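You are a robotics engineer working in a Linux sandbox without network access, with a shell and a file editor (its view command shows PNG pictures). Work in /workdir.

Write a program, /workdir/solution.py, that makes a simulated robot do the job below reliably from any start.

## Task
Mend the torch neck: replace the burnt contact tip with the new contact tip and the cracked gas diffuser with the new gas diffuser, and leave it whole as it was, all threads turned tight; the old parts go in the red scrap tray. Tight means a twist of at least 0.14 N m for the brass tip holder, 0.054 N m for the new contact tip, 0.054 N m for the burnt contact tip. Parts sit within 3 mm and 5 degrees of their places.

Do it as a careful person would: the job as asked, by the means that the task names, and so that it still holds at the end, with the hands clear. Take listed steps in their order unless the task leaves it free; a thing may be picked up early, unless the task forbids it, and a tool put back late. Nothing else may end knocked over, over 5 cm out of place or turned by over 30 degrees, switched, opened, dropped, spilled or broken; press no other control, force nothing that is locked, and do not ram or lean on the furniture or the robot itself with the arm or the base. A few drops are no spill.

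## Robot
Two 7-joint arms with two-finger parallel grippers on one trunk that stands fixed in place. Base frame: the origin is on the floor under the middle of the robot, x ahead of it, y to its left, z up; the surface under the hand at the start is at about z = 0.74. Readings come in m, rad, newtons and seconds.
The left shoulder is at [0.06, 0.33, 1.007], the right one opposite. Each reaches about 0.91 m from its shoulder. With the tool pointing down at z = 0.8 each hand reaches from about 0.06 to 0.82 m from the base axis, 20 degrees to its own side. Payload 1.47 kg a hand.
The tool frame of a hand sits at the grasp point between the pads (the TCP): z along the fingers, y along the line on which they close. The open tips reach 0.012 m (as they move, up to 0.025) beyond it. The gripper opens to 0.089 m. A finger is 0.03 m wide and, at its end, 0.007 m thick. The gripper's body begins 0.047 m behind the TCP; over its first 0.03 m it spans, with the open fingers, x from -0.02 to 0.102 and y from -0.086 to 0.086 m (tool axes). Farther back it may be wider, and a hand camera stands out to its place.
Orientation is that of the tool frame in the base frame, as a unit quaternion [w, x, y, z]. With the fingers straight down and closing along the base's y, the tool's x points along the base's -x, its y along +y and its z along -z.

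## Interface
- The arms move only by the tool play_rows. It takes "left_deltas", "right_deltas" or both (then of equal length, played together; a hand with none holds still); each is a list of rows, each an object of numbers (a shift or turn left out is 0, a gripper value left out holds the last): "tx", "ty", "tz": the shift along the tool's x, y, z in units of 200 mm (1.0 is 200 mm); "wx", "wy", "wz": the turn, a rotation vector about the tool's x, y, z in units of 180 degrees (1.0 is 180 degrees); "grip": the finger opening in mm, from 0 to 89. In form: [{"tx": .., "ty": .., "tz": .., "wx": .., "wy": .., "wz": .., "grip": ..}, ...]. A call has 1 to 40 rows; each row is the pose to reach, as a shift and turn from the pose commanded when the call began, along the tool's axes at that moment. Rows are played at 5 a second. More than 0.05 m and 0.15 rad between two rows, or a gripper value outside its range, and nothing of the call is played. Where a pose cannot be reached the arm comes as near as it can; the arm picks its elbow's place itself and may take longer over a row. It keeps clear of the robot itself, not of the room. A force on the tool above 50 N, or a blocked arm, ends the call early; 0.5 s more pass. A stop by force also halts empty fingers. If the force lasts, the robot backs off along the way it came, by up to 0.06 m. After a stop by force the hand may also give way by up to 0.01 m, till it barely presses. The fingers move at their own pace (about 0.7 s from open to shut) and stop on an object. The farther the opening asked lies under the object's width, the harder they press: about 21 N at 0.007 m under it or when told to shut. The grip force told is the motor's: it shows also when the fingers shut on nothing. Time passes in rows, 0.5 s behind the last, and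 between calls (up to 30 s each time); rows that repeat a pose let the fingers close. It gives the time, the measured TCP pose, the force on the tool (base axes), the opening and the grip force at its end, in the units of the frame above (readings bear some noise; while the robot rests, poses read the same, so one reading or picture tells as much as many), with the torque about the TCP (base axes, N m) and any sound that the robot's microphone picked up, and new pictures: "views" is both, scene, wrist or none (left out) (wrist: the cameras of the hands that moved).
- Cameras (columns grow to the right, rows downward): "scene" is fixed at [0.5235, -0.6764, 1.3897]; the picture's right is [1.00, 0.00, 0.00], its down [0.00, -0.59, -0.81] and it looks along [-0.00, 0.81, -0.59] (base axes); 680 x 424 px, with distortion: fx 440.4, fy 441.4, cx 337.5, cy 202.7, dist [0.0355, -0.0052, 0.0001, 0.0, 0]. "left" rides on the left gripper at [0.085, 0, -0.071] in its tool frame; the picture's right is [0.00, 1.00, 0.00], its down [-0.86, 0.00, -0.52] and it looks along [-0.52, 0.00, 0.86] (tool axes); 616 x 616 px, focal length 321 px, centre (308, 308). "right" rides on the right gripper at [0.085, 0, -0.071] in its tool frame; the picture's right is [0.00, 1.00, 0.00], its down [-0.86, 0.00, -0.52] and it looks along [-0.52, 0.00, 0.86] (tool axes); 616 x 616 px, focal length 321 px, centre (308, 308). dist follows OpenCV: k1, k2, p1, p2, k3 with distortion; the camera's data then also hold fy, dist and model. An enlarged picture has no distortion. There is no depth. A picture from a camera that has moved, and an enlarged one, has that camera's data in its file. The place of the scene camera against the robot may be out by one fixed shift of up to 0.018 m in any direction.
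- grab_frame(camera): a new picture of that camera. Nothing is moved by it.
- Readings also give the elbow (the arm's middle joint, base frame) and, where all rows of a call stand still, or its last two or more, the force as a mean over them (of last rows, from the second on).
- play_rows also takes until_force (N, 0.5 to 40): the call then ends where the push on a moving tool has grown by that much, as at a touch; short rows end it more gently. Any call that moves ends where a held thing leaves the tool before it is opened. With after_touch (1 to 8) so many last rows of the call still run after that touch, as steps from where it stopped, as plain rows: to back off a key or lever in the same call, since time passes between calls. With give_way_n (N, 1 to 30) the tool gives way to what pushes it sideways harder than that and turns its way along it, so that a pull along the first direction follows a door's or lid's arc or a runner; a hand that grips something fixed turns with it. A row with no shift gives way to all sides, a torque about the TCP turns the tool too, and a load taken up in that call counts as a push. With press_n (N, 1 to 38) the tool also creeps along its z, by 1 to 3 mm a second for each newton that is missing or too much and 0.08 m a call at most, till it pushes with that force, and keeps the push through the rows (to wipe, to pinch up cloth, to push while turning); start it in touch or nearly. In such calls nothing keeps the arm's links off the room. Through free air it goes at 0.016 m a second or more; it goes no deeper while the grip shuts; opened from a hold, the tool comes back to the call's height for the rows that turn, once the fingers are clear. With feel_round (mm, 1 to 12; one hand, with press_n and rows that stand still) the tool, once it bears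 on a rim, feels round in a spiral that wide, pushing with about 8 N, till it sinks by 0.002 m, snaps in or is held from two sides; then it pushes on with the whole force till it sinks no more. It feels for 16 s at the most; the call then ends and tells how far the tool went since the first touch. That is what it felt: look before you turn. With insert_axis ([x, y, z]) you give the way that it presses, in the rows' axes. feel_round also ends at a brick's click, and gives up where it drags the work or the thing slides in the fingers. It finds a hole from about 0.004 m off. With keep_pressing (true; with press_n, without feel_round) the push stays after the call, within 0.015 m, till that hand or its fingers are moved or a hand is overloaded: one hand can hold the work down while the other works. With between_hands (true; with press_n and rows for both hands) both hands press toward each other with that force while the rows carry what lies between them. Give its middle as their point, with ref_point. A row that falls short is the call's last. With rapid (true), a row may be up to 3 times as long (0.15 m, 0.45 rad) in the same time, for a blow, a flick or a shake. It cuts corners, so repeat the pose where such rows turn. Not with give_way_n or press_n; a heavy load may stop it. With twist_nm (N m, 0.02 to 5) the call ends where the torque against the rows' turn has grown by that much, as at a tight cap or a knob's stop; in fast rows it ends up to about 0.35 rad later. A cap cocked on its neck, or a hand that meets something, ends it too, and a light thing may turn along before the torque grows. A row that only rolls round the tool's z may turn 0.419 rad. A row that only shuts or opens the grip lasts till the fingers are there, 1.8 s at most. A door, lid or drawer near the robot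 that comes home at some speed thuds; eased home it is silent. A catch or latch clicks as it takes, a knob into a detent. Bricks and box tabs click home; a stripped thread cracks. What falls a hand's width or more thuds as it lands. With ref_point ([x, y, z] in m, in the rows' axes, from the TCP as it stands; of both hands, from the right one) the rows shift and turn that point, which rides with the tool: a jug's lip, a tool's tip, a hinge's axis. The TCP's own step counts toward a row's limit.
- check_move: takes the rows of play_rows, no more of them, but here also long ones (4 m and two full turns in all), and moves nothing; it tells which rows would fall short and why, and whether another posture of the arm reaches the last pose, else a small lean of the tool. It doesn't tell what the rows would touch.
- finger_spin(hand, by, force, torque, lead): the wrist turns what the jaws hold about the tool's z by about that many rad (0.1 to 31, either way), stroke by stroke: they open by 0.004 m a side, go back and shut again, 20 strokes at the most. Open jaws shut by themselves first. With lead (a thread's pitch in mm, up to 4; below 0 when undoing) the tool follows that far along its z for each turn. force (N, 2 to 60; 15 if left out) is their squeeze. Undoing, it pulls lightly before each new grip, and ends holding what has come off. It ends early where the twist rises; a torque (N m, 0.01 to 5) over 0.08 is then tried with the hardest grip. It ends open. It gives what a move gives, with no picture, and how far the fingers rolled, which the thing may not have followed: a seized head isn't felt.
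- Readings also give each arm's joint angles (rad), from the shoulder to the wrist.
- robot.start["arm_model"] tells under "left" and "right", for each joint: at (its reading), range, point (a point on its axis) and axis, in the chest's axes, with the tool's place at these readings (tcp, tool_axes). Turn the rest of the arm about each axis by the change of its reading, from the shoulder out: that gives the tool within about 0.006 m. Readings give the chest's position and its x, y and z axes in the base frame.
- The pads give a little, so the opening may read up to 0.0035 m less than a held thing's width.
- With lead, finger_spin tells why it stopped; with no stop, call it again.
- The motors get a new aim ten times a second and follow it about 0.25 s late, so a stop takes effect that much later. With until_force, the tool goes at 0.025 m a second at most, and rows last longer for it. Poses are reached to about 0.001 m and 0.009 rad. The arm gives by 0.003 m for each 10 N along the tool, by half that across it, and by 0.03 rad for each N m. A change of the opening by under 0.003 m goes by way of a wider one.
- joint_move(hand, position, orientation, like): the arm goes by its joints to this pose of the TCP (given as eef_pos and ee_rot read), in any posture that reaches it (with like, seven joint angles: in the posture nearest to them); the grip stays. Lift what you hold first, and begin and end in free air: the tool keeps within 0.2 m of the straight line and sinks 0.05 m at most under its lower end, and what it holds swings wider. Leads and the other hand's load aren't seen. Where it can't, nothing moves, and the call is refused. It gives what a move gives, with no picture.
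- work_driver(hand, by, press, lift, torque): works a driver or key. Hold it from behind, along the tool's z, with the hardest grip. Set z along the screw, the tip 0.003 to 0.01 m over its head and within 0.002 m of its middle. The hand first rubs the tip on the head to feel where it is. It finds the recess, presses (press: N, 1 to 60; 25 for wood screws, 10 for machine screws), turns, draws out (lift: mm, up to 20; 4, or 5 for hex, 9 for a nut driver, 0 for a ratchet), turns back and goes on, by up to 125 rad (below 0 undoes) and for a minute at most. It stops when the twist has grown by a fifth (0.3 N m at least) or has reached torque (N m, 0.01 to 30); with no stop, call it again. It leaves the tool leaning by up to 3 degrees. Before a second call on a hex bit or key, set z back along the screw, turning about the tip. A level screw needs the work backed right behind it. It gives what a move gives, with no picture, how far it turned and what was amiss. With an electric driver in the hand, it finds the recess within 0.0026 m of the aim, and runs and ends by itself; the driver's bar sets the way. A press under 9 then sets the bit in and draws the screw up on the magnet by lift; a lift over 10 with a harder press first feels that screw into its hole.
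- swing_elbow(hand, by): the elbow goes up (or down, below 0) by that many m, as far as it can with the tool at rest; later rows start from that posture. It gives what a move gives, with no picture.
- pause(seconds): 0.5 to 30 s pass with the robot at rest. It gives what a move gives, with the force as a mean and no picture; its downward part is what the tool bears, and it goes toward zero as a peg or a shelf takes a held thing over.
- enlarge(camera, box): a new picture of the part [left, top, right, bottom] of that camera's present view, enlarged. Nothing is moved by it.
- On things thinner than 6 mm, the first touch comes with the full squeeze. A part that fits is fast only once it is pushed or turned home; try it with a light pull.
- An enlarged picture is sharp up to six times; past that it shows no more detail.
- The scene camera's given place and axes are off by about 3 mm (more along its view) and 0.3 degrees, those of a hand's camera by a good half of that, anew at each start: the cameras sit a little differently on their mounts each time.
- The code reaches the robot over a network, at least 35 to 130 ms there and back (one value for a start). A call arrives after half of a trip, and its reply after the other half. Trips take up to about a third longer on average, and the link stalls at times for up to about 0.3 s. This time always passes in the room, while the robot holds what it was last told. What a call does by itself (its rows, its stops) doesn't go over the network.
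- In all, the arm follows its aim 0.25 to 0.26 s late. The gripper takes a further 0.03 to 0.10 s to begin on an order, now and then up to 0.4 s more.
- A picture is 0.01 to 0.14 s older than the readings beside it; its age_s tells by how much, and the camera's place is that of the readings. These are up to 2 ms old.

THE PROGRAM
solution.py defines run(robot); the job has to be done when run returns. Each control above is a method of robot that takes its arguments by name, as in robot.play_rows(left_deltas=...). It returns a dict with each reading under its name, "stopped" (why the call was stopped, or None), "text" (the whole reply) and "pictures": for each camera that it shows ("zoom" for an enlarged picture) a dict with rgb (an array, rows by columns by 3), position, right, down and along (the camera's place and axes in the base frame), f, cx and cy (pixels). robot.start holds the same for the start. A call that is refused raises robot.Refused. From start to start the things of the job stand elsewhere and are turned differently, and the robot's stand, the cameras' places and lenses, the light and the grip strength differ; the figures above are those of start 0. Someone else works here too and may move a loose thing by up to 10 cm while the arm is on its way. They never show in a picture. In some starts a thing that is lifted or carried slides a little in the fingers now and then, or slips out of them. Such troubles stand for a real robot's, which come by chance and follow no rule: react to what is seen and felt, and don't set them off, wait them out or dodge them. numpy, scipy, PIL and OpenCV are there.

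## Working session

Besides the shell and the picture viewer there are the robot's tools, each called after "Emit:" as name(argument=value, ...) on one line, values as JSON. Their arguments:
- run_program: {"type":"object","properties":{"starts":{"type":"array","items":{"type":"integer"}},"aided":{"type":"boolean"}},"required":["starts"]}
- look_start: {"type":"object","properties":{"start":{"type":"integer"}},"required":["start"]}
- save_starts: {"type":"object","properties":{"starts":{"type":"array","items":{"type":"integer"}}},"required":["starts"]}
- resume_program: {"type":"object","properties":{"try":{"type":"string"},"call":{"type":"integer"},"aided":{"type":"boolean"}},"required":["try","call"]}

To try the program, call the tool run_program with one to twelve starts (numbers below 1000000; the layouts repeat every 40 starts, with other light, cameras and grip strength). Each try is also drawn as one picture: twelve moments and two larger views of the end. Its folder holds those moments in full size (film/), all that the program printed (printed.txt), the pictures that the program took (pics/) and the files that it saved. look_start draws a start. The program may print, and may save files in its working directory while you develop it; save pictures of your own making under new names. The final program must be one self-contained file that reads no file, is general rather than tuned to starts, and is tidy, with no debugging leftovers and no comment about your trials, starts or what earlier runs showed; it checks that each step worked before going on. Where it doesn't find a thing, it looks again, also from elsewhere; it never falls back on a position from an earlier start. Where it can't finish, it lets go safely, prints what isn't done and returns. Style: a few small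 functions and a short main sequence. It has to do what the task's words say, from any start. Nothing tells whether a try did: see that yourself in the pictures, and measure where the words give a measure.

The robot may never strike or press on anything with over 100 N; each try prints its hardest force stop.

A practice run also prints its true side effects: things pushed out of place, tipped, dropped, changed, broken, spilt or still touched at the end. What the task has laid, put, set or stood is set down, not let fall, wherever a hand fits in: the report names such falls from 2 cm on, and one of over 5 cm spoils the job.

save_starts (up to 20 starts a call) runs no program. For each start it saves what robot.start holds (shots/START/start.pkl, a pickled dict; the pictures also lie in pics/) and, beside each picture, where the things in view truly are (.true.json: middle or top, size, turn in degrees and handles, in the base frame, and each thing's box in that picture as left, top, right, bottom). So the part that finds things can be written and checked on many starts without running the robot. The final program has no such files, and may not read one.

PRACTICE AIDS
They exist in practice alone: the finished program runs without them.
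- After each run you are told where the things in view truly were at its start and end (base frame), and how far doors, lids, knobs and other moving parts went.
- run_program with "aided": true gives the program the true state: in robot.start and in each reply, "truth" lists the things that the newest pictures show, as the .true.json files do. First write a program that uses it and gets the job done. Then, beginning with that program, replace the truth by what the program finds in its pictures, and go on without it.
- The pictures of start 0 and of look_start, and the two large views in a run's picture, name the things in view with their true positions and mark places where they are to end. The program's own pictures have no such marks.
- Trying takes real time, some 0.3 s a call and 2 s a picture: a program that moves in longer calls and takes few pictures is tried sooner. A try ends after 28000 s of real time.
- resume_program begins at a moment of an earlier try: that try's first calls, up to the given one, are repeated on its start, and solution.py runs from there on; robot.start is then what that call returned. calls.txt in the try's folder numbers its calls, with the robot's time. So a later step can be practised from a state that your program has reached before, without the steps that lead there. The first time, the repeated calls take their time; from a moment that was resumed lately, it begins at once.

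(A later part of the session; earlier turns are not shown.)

View /workdir/tmp/sheet0.png

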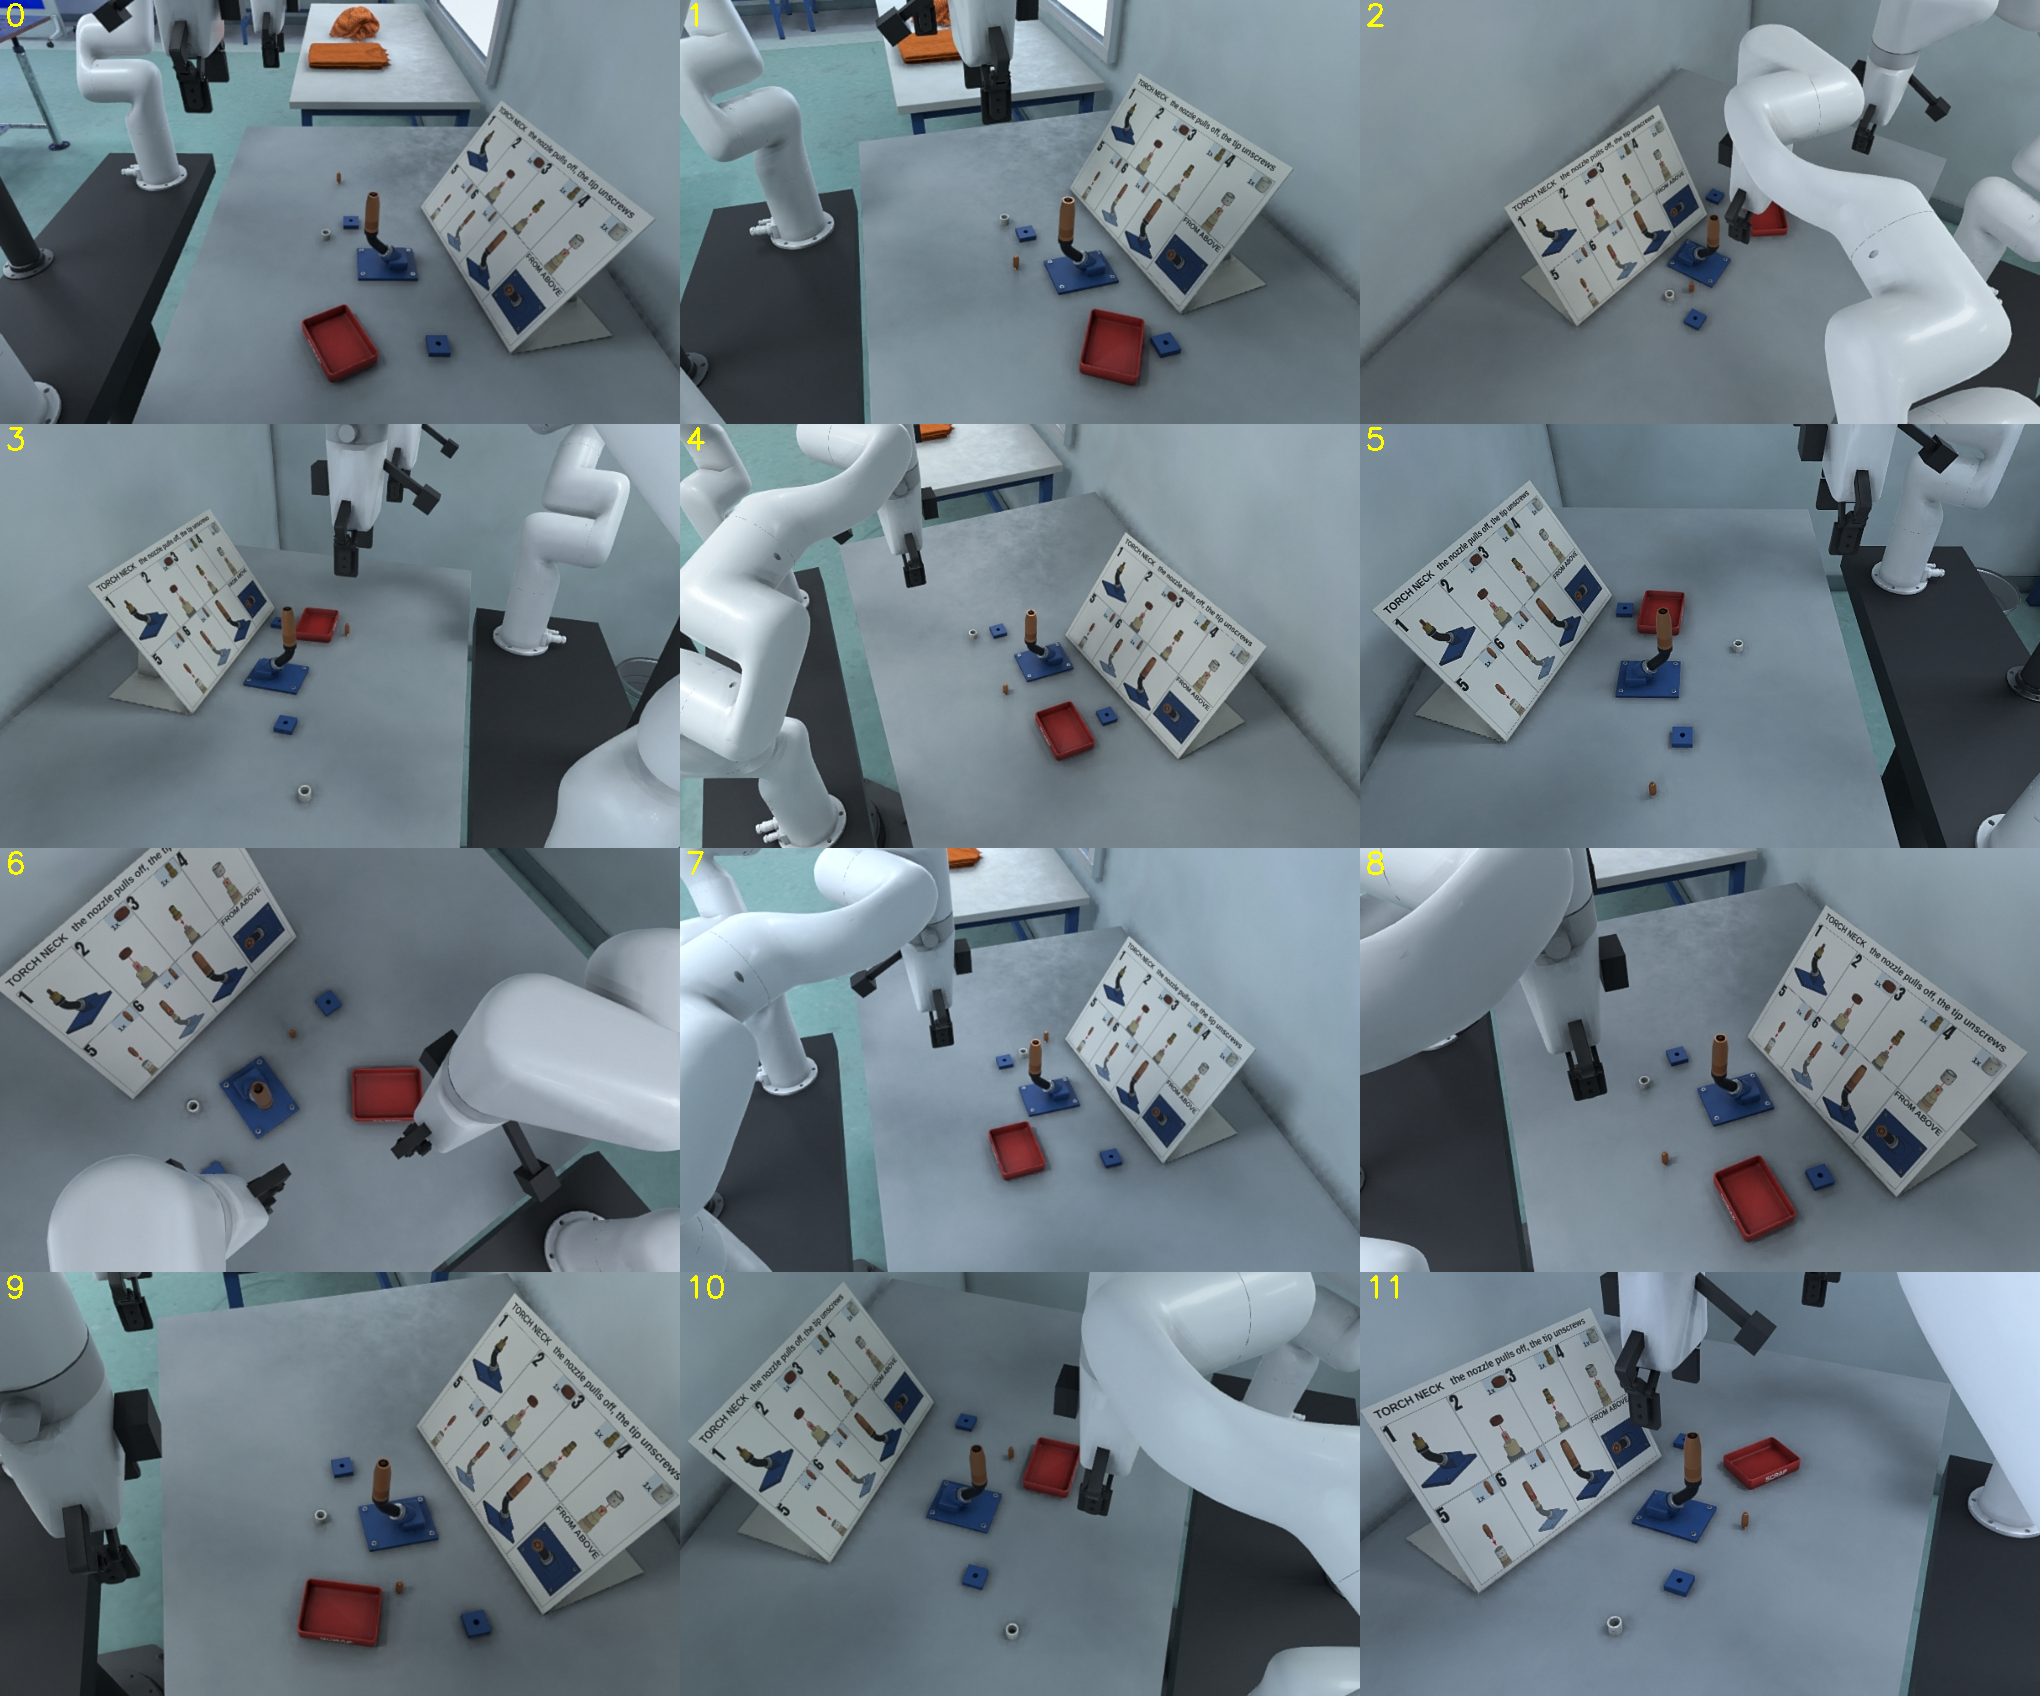

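View /workdir/tmp/sheet12.png

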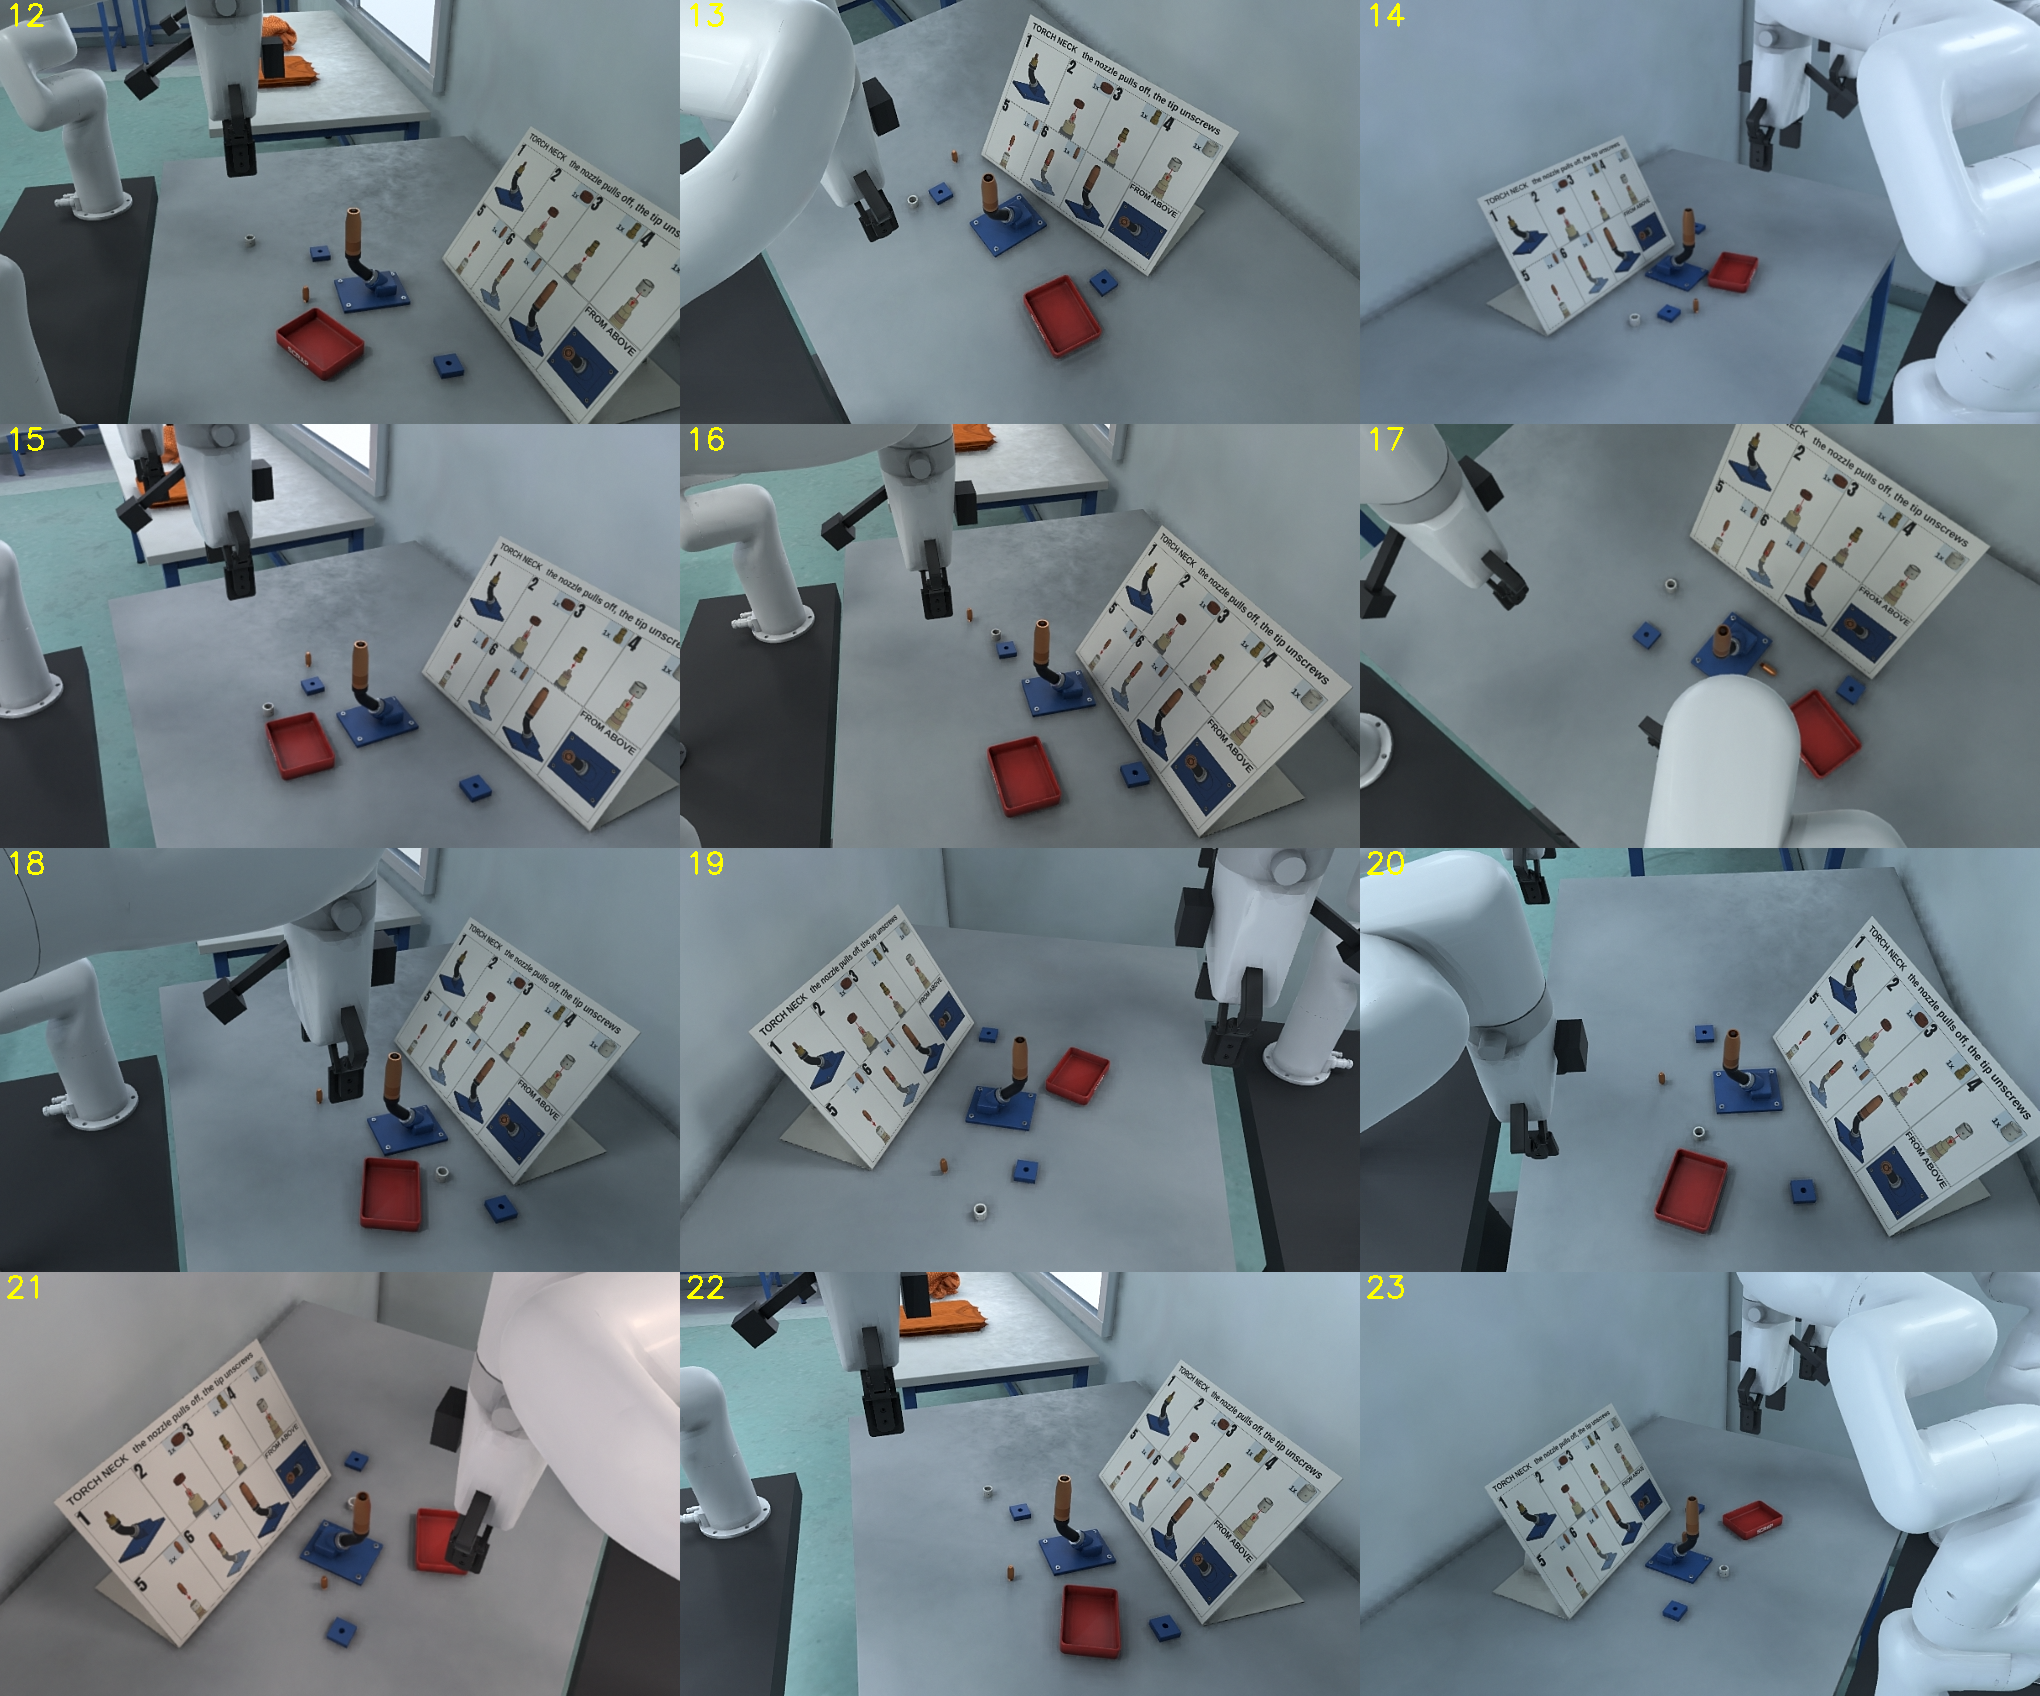

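```bash
cd /workdir; cat > solution.py <<'E'
import numpy as np, cv2
from scipy.spatial.transform import Rotation as Rot

def save(name, pic):
    cv2.imwrite(name + '.png', pic['rgb'][:, :, ::-1])

def run(robot):
    print(robot.start.get('truth'))
    r = robot.enlarge(camera='scene', box=[415, 95, 660, 355]); save('board', r['pictures']['zoom']); print(r['text'])
    print({k: (v.shape if hasattr(v,'shape') and v.ndim>1 else v) for k, v in r['pictures']['zoom'].items()})
    r = robot.enlarge(camera='scene', box=[315, 165, 425, 290]); save('torch', r['pictures']['zoom'])
    # look at the board with the right hand camera
    R = Rot.from_quat([0, 1, 0, 0])
    r = robot.joint_move(hand='right', position=[0.62, -0.05, 1.05], orientation=[0, 0, 1, 0])
    print(r['text'])
    r = robot.grab_frame(camera='right'); save('r1', r['pictures']['right'])
    print(r['text'])
    r = robot.enlarge(camera='right', box=[150, 250, 466, 566]); save('r1z', r['pictures']['zoom'])
    q = (Rot.from_euler('y', -25, degrees=True) * R).as_quat()
    r = robot.joint_move(hand='right', position=[0.62, 0.0, 1.05], orientation=[q[3], q[0], q[1], q[2]])
    r = robot.grab_frame(camera='right'); save('r2', r['pictures']['right'])
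    for i,(x,y) in enumerate([(0,50),(308,50),(0,250),(308,250)]):
        r = robot.enlarge(camera='right', box=[x, y, x+308, y+308]); save('r2z%d'%i, r['pictures']['zoom'])
E
```

```text
(no output)
```

Emit:
run_program(starts=[0], aided=true)

```text
start 0: the program ran to its end; ended at 4 s after 11 calls; force stops 0; side effects: none; picture: runs/004_start0/film.png
truly, at the start (base frame, m): new gas diffuser middle [0.503, 0.086, 0.749], turned 62.0 degrees; new contact tip middle [0.532, 0.311, 0.756], turned -14.0 degrees; copper nozzle middle [0.595, 0.0, 0.879], turned -90.0 degrees; burnt contact tip middle [0.595, 0.0, 0.904], turned -90.0 degrees; neck scrap tray top [0.532, -0.197, 0.744], turned -63.0 degrees
truly, at the end (base frame, m): new gas diffuser middle [0.503, 0.086, 0.749], turned 62.0 degrees; new contact tip middle [0.532, 0.311, 0.756], turned -14.0 degrees; copper nozzle middle [0.595, 0.0, 0.879], turned -90.0 degrees; burnt contact tip middle [0.595, 0.0, 0.904], turned -90.0 degrees; neck scrap tray top [0.532, -0.197, 0.744], turned -63.0 degrees; leaflet middle [0.869, 0.013, 0.873], turned -78.0 degrees; red scrap tray middle [0.532, -0.197, 0.752], turned -63.0 degrees
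[{'name': 'new gas diffuser', 'centre': [0.503, 0.086, 0.749], 'size': [0.019, 0.019, 0.018], 'yaw': 62.0, 'tilt': 0, 'foot_top_z': [0.74, 0.758]}, {'name': 'new contact tip', 'centre': [0.532, 0.311, 0.756], 'size': [0.012, 0.012, 0.033], 'yaw': -14.0, 'tilt': 0, 'foot_top_z': [0.74, 0.773]}, {'name': 'copper nozzle', 'centre': [0.595, 0.0, 0.879], 'size': [0.026, 0.026, 0.081], 'yaw': -90.0, 'tilt': 0, 'foot_top_z': [0.838, 0.919]}, {'name': 'burnt contact tip', 'centre': [0.595, 0.0, 0.904], 'size': [0.012, 0.012, 0.033], 'yaw': -90.0, 'tilt': 0, 'foot_top_z': [0.887, 0.92]}, {'name': 'neck scrap tray', 'top': [0.532, -0.197, 0.744], 'size': [0.114, 0.084], 'yaw': -63.0}]
1.64 times; it has an f, cx and cy of its own
{'position': array([ 0.5235, -0.6764,  1.3897]), 'right': array([1.e+00, 7.e-04, 0.e+00]), 'down': array([ 4.000e-04, -5.890e-01, -8.082e-01]), 'along': array([-6.000e-04,  8.082e-01, -5.890e-01]), 'f': 721.9, 'cx': 99.1, 'cy': 175.5, 'age_s': 0.119, 'rgb': (423, 680, 3)}
t: 2.1
left_eef_pos: [0.3993, 0.2346, 1.1019]
left_ee_rot: [0.0, 0.0, 1.0, 0.0]
left_force: [0.6, 0.0, -0.2]
left_torque: [0.06, 0.01, 0.02]
left_gripper_width: 0.0889
left_gripper_force: 0.1
left_joint angles: [1.48, -0.724, -0.792, 2.028, -0.492, 1.658, -2.356]
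left_elbow: [0.0803, 0.5008, 1.2504]
right_eef_pos: [0.6197, -0.0499, 1.05]
right_ee_rot: [0.001, -0.002, 1.0, 0.001]
right_force: [0.0, 0.5, -0.5]
right_torque: [-0.02, 0.02, -0.02]
right_gripper_width: 0.0889
right_gripper_force: 0.1
right_joint angles: [0.091, 0.672, 0.693, 0.976, -0.41, 1.611, -2.494]
right_elbow: [0.268, -0.2762, 1.2112]
chest position: [-0.0, -0.0, 1.0071]
chest axes: [[1.0, 0.0, -0.0001], [0.0, 1.0, 0.0], [0.0001, 0.0, 1.0]]
taken
```

```bash
cd /workdir; ls runs/004_start0 runs/004_start0/*/; cat runs/004_start0/calls.txt
```

```text
runs/004_start0:
board.png
calls.txt
film
film.png
pics
printed.txt
r1.png
r1z.png
r2.png
r2z0.png
r2z1.png
r2z2.png
r2z3.png
solution.py
torch.png

runs/004_start0/film/:
00_0s.png
01_0s.png
02_0s.png
03_0s.png
04_0s.png
05_0s.png
06_4s.png
07_4s.png
08_4s.png
09_4s.png
10_4s.png
11_4s.png

runs/004_start0/pics/:
000_left.json
000_left.png
000_right.json
000_right.png
000_scene.json
000_scene.png
001_zoom.json
001_zoom.png
002_zoom.json
002_zoom.png
004_right.json
004_right.png
005_zoom.json
005_zoom.png
007_right.json
007_right.png
008_zoom.json
008_zoom.png
009_zoom.json
009_zoom.png
010_zoom.json
010_zoom.png
011_zoom.json
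011_zoom.png
1 0.1 s enlarge
2 0.2 s enlarge
3 2.1 s joint_move
4 2.2 s grab_frame
5 2.3 s enlarge
6 3.8 s joint_move
7 3.9 s grab_frame
8 4.0 s enlarge
9 4.1 s enlarge
10 4.2 s enlarge
11 4.3 s enlarge
```

View /workdir/runs/004_start0/film.png

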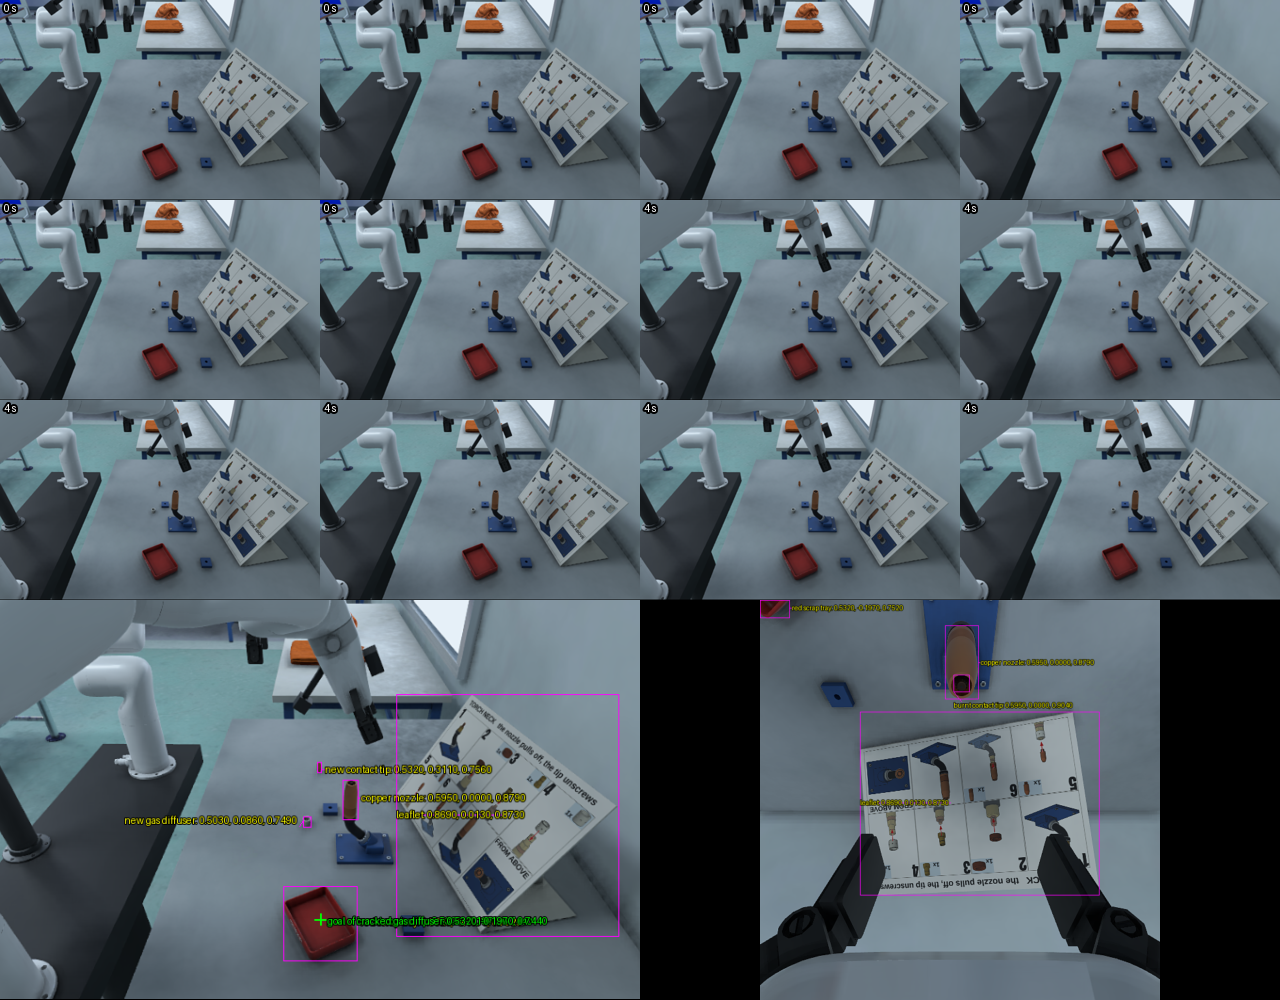

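```bash
cd /workdir/runs/004_start0; python3 -c "
import cv2, numpy as np
ims=[cv2.imread(f'r2z{i}.png') for i in range(4)]
big=np.zeros((1016,1232,3),np.uint8)
big[:616,:616]=ims[0];big[:616,616:]=ims[1];big[400:,:616]=ims[2];big[400:,616:]=ims[3]
big=big[200:920,250:1100][::-1,::-1]
cv2.imwrite('../../tmp/a.png',cv2.resize(big,None,fx=2,fy=2,interpolation=cv2.INTER_CUBIC))
"
```

```text
(no output)
```

View /workdir/tmp/a.png

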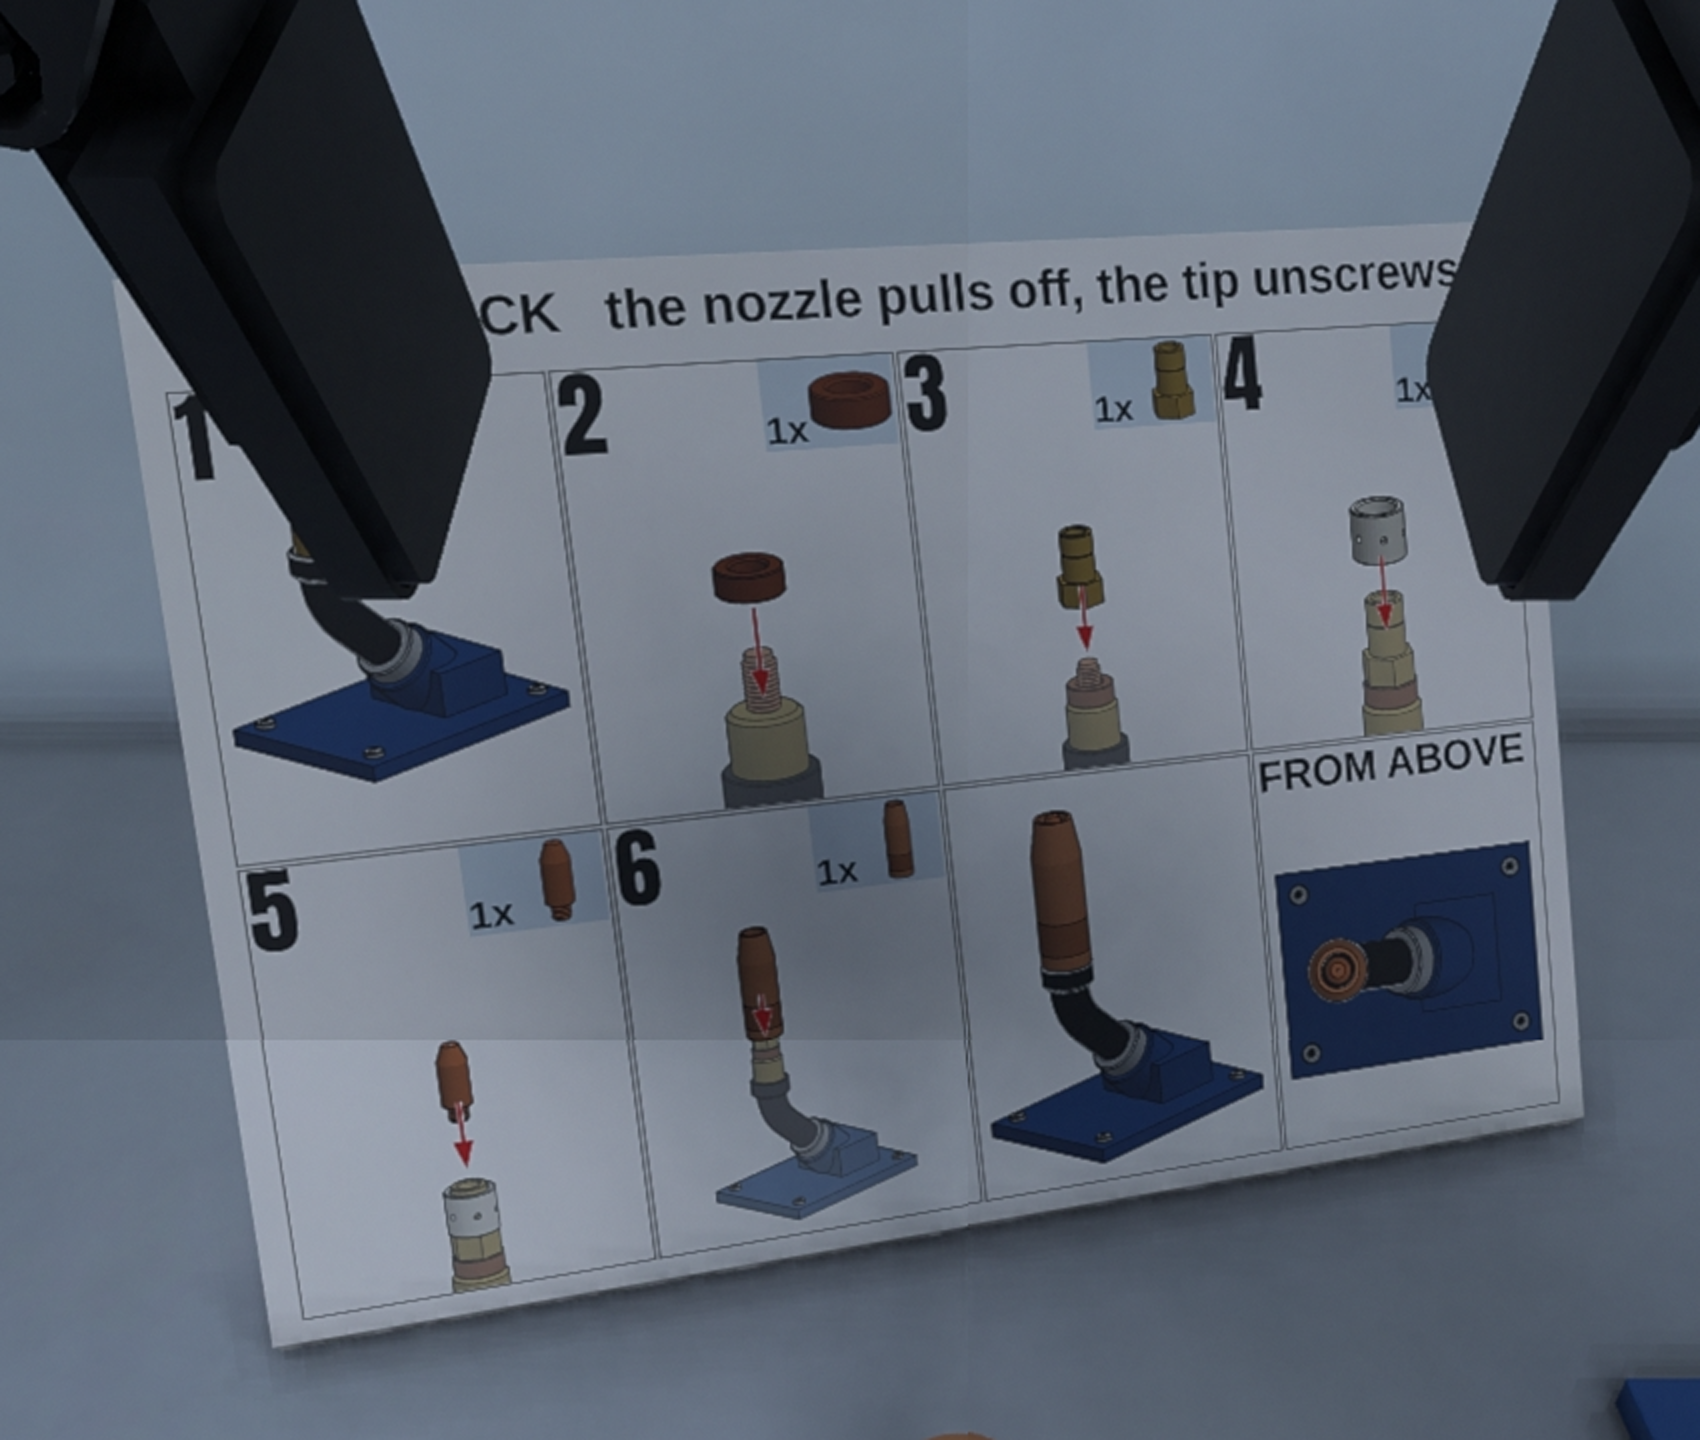

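View /workdir/runs/004_start0/torch.png

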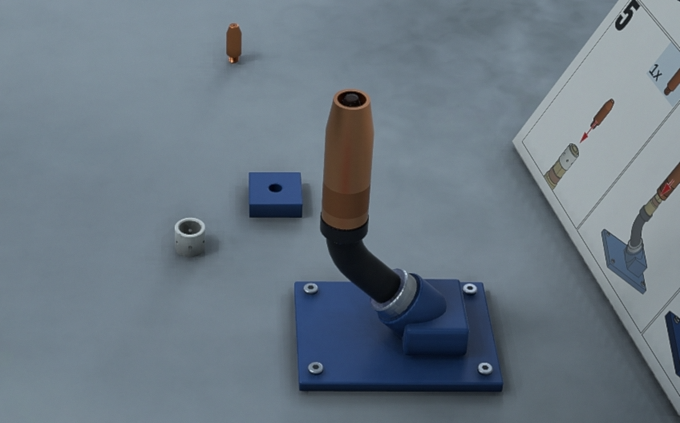

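```bash
cd /workdir; cat > tmp/lib.py <<'E'
import numpy as np, cv2
from scipy.spatial.transform import Rotation as Rot
np.set_printoptions(precision=4, suppress=True, linewidth=160)
DOWN = Rot.from_quat([0, 1, 0, 0])
def rot(q): return Rot.from_quat([q[1], q[2], q[3], q[0]])
def quat(R):
    q = R.as_quat(); return [float(q[3]), float(q[0]), float(q[1]), float(q[2])]
def ori(yaw=0, pitch=0):
    return Rot.from_euler('z', yaw, degrees=True) * Rot.from_euler('y', -pitch, degrees=True) * DOWN
def save(name, pic):
    cv2.imwrite(name + '.png', pic['rgb'][:, :, ::-1])
def project(pic, p):
    d = np.asarray(p) - pic['position']
    z = d @ pic['along']
    return np.array([pic['cx'] + pic['f'] * (d @ pic['right']) / z, pic['cy'] + pic['f'] * (d @ pic['down']) / z])
class Bot:
    def __init__(s, robot):
        s.robot = robot; s.r = robot.start; s.truth = {}; s.note(robot.start)
    def note(s, r):
        if 'left_eef_pos' in r: s.r = r
        for t in r.get('truth') or []: s.truth[t['name']] = t
        return r
    def pos(s, h): return np.array(s.r[h + '_eef_pos'])
    def rot(s, h): return rot(s.r[h + '_ee_rot'])
    def show(s, h, tag=''):
        r = s.r
        extra = [l for l in r['text'].split('\n') if not l.startswith(('left_', 'right_', 'chest', 't:'))]
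        print(tag, 't', r['t'], s.pos(h), 'rv', np.degrees((s.rot(h) * DOWN.inv()).as_rotvec()).round(2), 'F', r[h + '_force'], 'T', r[h + '_torque'], 'w', r[h + '_gripper_width'], r[h + '_gripper_force'], 'stop', r['stopped'], extra)
    def jmove(s, h, p, R, **kw):
        return s.note(s.robot.joint_move(hand=h, position=[float(v) for v in p], orientation=quat(R), **kw))
    def rows(s, h, p, R=None, grip=None, step=0.03, hold=0, astep=0.12):
        p0, R0 = s.pos(h), s.rot(h)
        d = R0.inv().apply(np.asarray(p) - p0)
        w = (R0.inv() * R).as_rotvec() if R is not None else np.zeros(3)
        n = int(max(1, np.ceil(np.linalg.norm(d) / step), np.ceil(np.linalg.norm(w) / astep)))
        rows = []
        for i in list(range(1, n + 1)) + [n] * hold:
            a = i / n
            row = dict(zip(('tx', 'ty', 'tz', 'wx', 'wy', 'wz'), [float(v) for v in np.r_[d * a / 0.2, w * a / np.pi]]))
            if grip is not None: row['grip'] = grip
            rows.append(row)
        return rows
    def move(s, h, p, R=None, grip=None, step=0.03, hold=0, astep=0.12, **kw):
        return s.note(s.robot.play_rows(**{h + '_deltas': s.rows(h, p, R, grip, step, hold, astep)}, **kw))
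    def by(s, h, d, **kw): return s.move(h, s.pos(h) + d, **kw)
    def grip(s, h, g): return s.note(s.robot.play_rows(**{h + '_deltas': [{'grip': g}]}))
    def frame(s, h): return s.note(s.robot.grab_frame(camera=h))['pictures'][h]
    def zoom(s, h, p, half, name=None):
        R, t = s.rot(h), s.pos(h)
        cam = dict(position=t + R.apply([0.085, 0, -0.071]), right=R.apply([0, 1, 0]), down=R.apply([-0.857, 0, -0.516]), along=R.apply([-0.516, 0, 0.857]), f=321.4, cx=308, cy=308)
        u = project(cam, p); k = max(52, 321 * half / np.linalg.norm(p - cam['position']))
        u = np.clip(u, k, 616 - k)
        pic = s.note(s.robot.enlarge(camera=h, box=[int(u[0] - k), int(u[1] - k), int(u[0] - k) + int(2 * k), int(u[1] - k) + int(2 * k)]))['pictures']['zoom']
        if name: save(name, pic)
        return pic
    def look(s, h, p, yaw, pitch, dist):
        "camera looks at p along the ray 15 deg above its axis"
        R = ori(yaw, pitch)
        a = np.radians(16)
        c = np.asarray(p) - R.apply([-np.sin(a), 0, np.cos(a)]) * dist
        return s.jmove(h, c - R.apply([0.085, 0, -0.071]), R)
E
cat > tmp/e2.py <<'E'
def run(robot):
    b = Bot(robot)
    T = np.array([0.595, 0, 0])
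    b.look('left', T + [0, 0, 0.88], -80, 65, 0.20); b.show('left', 'look')
    save('l0', b.frame('left'))
    b.zoom('left', T + [0, 0, 0.88], 0.055, 'l0z')
    b.jmove('right', T + [0, 0, 0.97], DOWN); b.show('right', 'above')
    b.move('right', T + [0, 0, 0.96], DOWN, grip=45); b.show('right', 'above')
    b.zoom('right', T + [0, 0, 0.919], 0.015, 'r0z')
    b.move('right', T + [0, 0, 0.895], DOWN, step=0.015); b.show('right', 'down')
    b.grip('right', 0); b.show('right', 'grip')
    save('r1', b.frame('right'))
    b.zoom('left', T + [0, 0, 0.89], 0.06, 'l1z')
    for i in range(10):
        b.by('right', [0, 0, 0.002]); b.show('right', 'pull')
    b.zoom('left', T + [0, 0, 0.89], 0.06, 'l2z')
    print(b.truth)
    for i in range(8):
        b.by('right', [0, 0, 0.01]); b.show('right', 'pull')
    b.zoom('left', T + [0, 0, 0.88], 0.05, 'l3z')
    b.zoom('left', T + [0, 0, 0.965], 0.05, 'l4z')
    save('r2', b.frame('right'))
    for t in b.truth.values(): print(t)
E
cat tmp/lib.py tmp/e2.py > solution.py
```

```text
(no output)
```

Emit:
run_program(starts=[0], aided=true)

```text
start 0: the program ran to its end; ended at 25 s after 32 calls; force stops 0; side effects: neck nozzle is still touched; picture: runs/005_start0/film.png
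truly, at the start (base frame, m): new gas diffuser middle [0.503, 0.086, 0.749], turned 62.0 degrees; new contact tip middle [0.532, 0.311, 0.756], turned -14.0 degrees; copper nozzle middle [0.595, 0.0, 0.879], turned -90.0 degrees; burnt contact tip middle [0.595, 0.0, 0.904], turned -90.0 degrees; neck scrap tray top [0.532, -0.197, 0.744], turned -63.0 degrees
truly, at the end (base frame, m): brown insulator middle [0.595, 0.0, 0.86], turned -90.0 degrees; new gas diffuser middle [0.503, 0.086, 0.749], turned 62.0 degrees; brass tip holder middle [0.595, 0.0, 0.879], turned -90.0 degrees; new contact tip middle [0.532, 0.311, 0.756], turned -14.0 degrees; copper nozzle middle [0.594, 0.0, 0.978], turned -90.0 degrees; burnt contact tip middle [0.595, 0.0, 0.904], turned -90.0 degrees; cracked gas diffuser middle [0.595, 0.0, 0.883], turned -90.0 degrees; neck scrap tray top [0.532, -0.197, 0.744], turned -63.0 degrees; leaflet middle [0.869, 0.013, 0.873], turned -78.0 degrees; red scrap tray middle [0.532, -0.197, 0.752], turned -63.0 degrees
23  0.34] F [0.8, -0.4, -1.6] T [-0.04, 0.0, -0.01] w 0.0263 20.8 stop None ["right joints allow a turn about the tool's z of: [5.76, -0.698]"]
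pull t 21.9 [ 0.5955 -0.0002  0.955 ] rv [ 0.   -0.23  0.23] F [0.0, -0.4, -1.0] T [0.01, 0.01, 0.01] w 0.0263 21.0 stop None ["right joints allow a turn about the tool's z of: [5.76, -0.698]"]
pull t 22.7 [0.5953 0.0009 0.9656] rv [ 0.   -0.23  0.23] F [-0.7, -0.4, -1.6] T [-0.03, 0.0, 0.0] w 0.0263 20.9 stop None ["right joints allow a turn about the tool's z of: [5.76, -0.698]"]
pull t 23.5 [0.5951 0.0004 0.9753] rv [ 0.   -0.23  0.23] F [0.3, 1.1, -1.3] T [0.01, -0.03, -0.04] w 0.0263 20.7 stop None ["right joints allow a turn about the tool's z of: [5.76, -0.698]"]
pull t 24.2 [0.5954 0.0003 0.9851] rv [ 0.   -0.23  0.23] F [0.0, -0.3, -1.1] T [-0.04, -0.01, 0.04] w 0.0263 20.5 stop None ["right joints allow a turn about the tool's z of: [5.76, -0.698]"]
pull t 25.0 [0.5952 0.0003 0.9952] rv [ 0.   -0.23  0.23] F [0.2, 0.1, -1.3] T [0.0, 0.01, 0.01] w 0.0263 20.7 stop None ["right joints allow a turn about the tool's z of: [5.76, -0.698]"]
{'name': 'new gas diffuser', 'centre': [0.503, 0.086, 0.749], 'size': [0.019, 0.019, 0.018], 'yaw': 62.0, 'tilt': 0, 'foot_top_z': [0.74, 0.758]}
{'name': 'new contact tip', 'centre': [0.532, 0.311, 0.756], 'size': [0.012, 0.012, 0.033], 'yaw': -14.0, 'tilt': 0, 'foot_top_z': [0.74, 0.773]}
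{'name': 'copper nozzle', 'centre': [0.594, 0.0, 0.978], 'size': [0.026, 0.026, 0.081], 'yaw': -90.0, 'tilt': 0, 'foot_top_z': [0.938, 1.019]}
{'name': 'burnt contact tip', 'centre': [0.595, 0.0, 0.904], 'size': [0.012, 0.012, 0.033], 'yaw': -90.0, 'tilt': 0, 'foot_top_z': [0.887, 0.92]}
{'name': 'neck scrap tray', 'top': [0.532, -0.197, 0.744], 'size': [0.114, 0.084], 'yaw': -63.0}
{'name': 'leaflet', 'centre': [0.869, 0.013, 0.873], 'size': [0.42, 0.193, 0.265], 'yaw': -78.0, 'tilt': 0, 'foot_top_z': [0.74, 1.005]}
{'name': 'red scrap tray', 'centre': [0.532, -0.197, 0.752], 'size': [0.12, 0.09, 0.025], 'yaw': -63.0, 'tilt': 0, 'foot_top_z': [0.74, 0.765]}
{'name': 'brown insulator', 'centre': [0.595, 0.0, 0.86], 'size': [0.019, 0.019, 0.008], 'yaw': -90.0, 'tilt': 0, 'foot_top_z': [0.856, 0.864]}
{'name': 'brass tip holder', 'centre': [0.595, 0.0, 0.879], 'size': [0.017, 0.02, 0.03], 'yaw': -90.0, 'tilt': 0, 'foot_top_z': [0.864, 0.894]}
{'name': 'cracked gas diffuser', 'centre': [0.595, 0.0, 0.883], 'size': [0.019, 0.019, 0.018], 'yaw': -90.0, 'tilt': 0, 'foot_top_z': [0.874, 0.892]}
```

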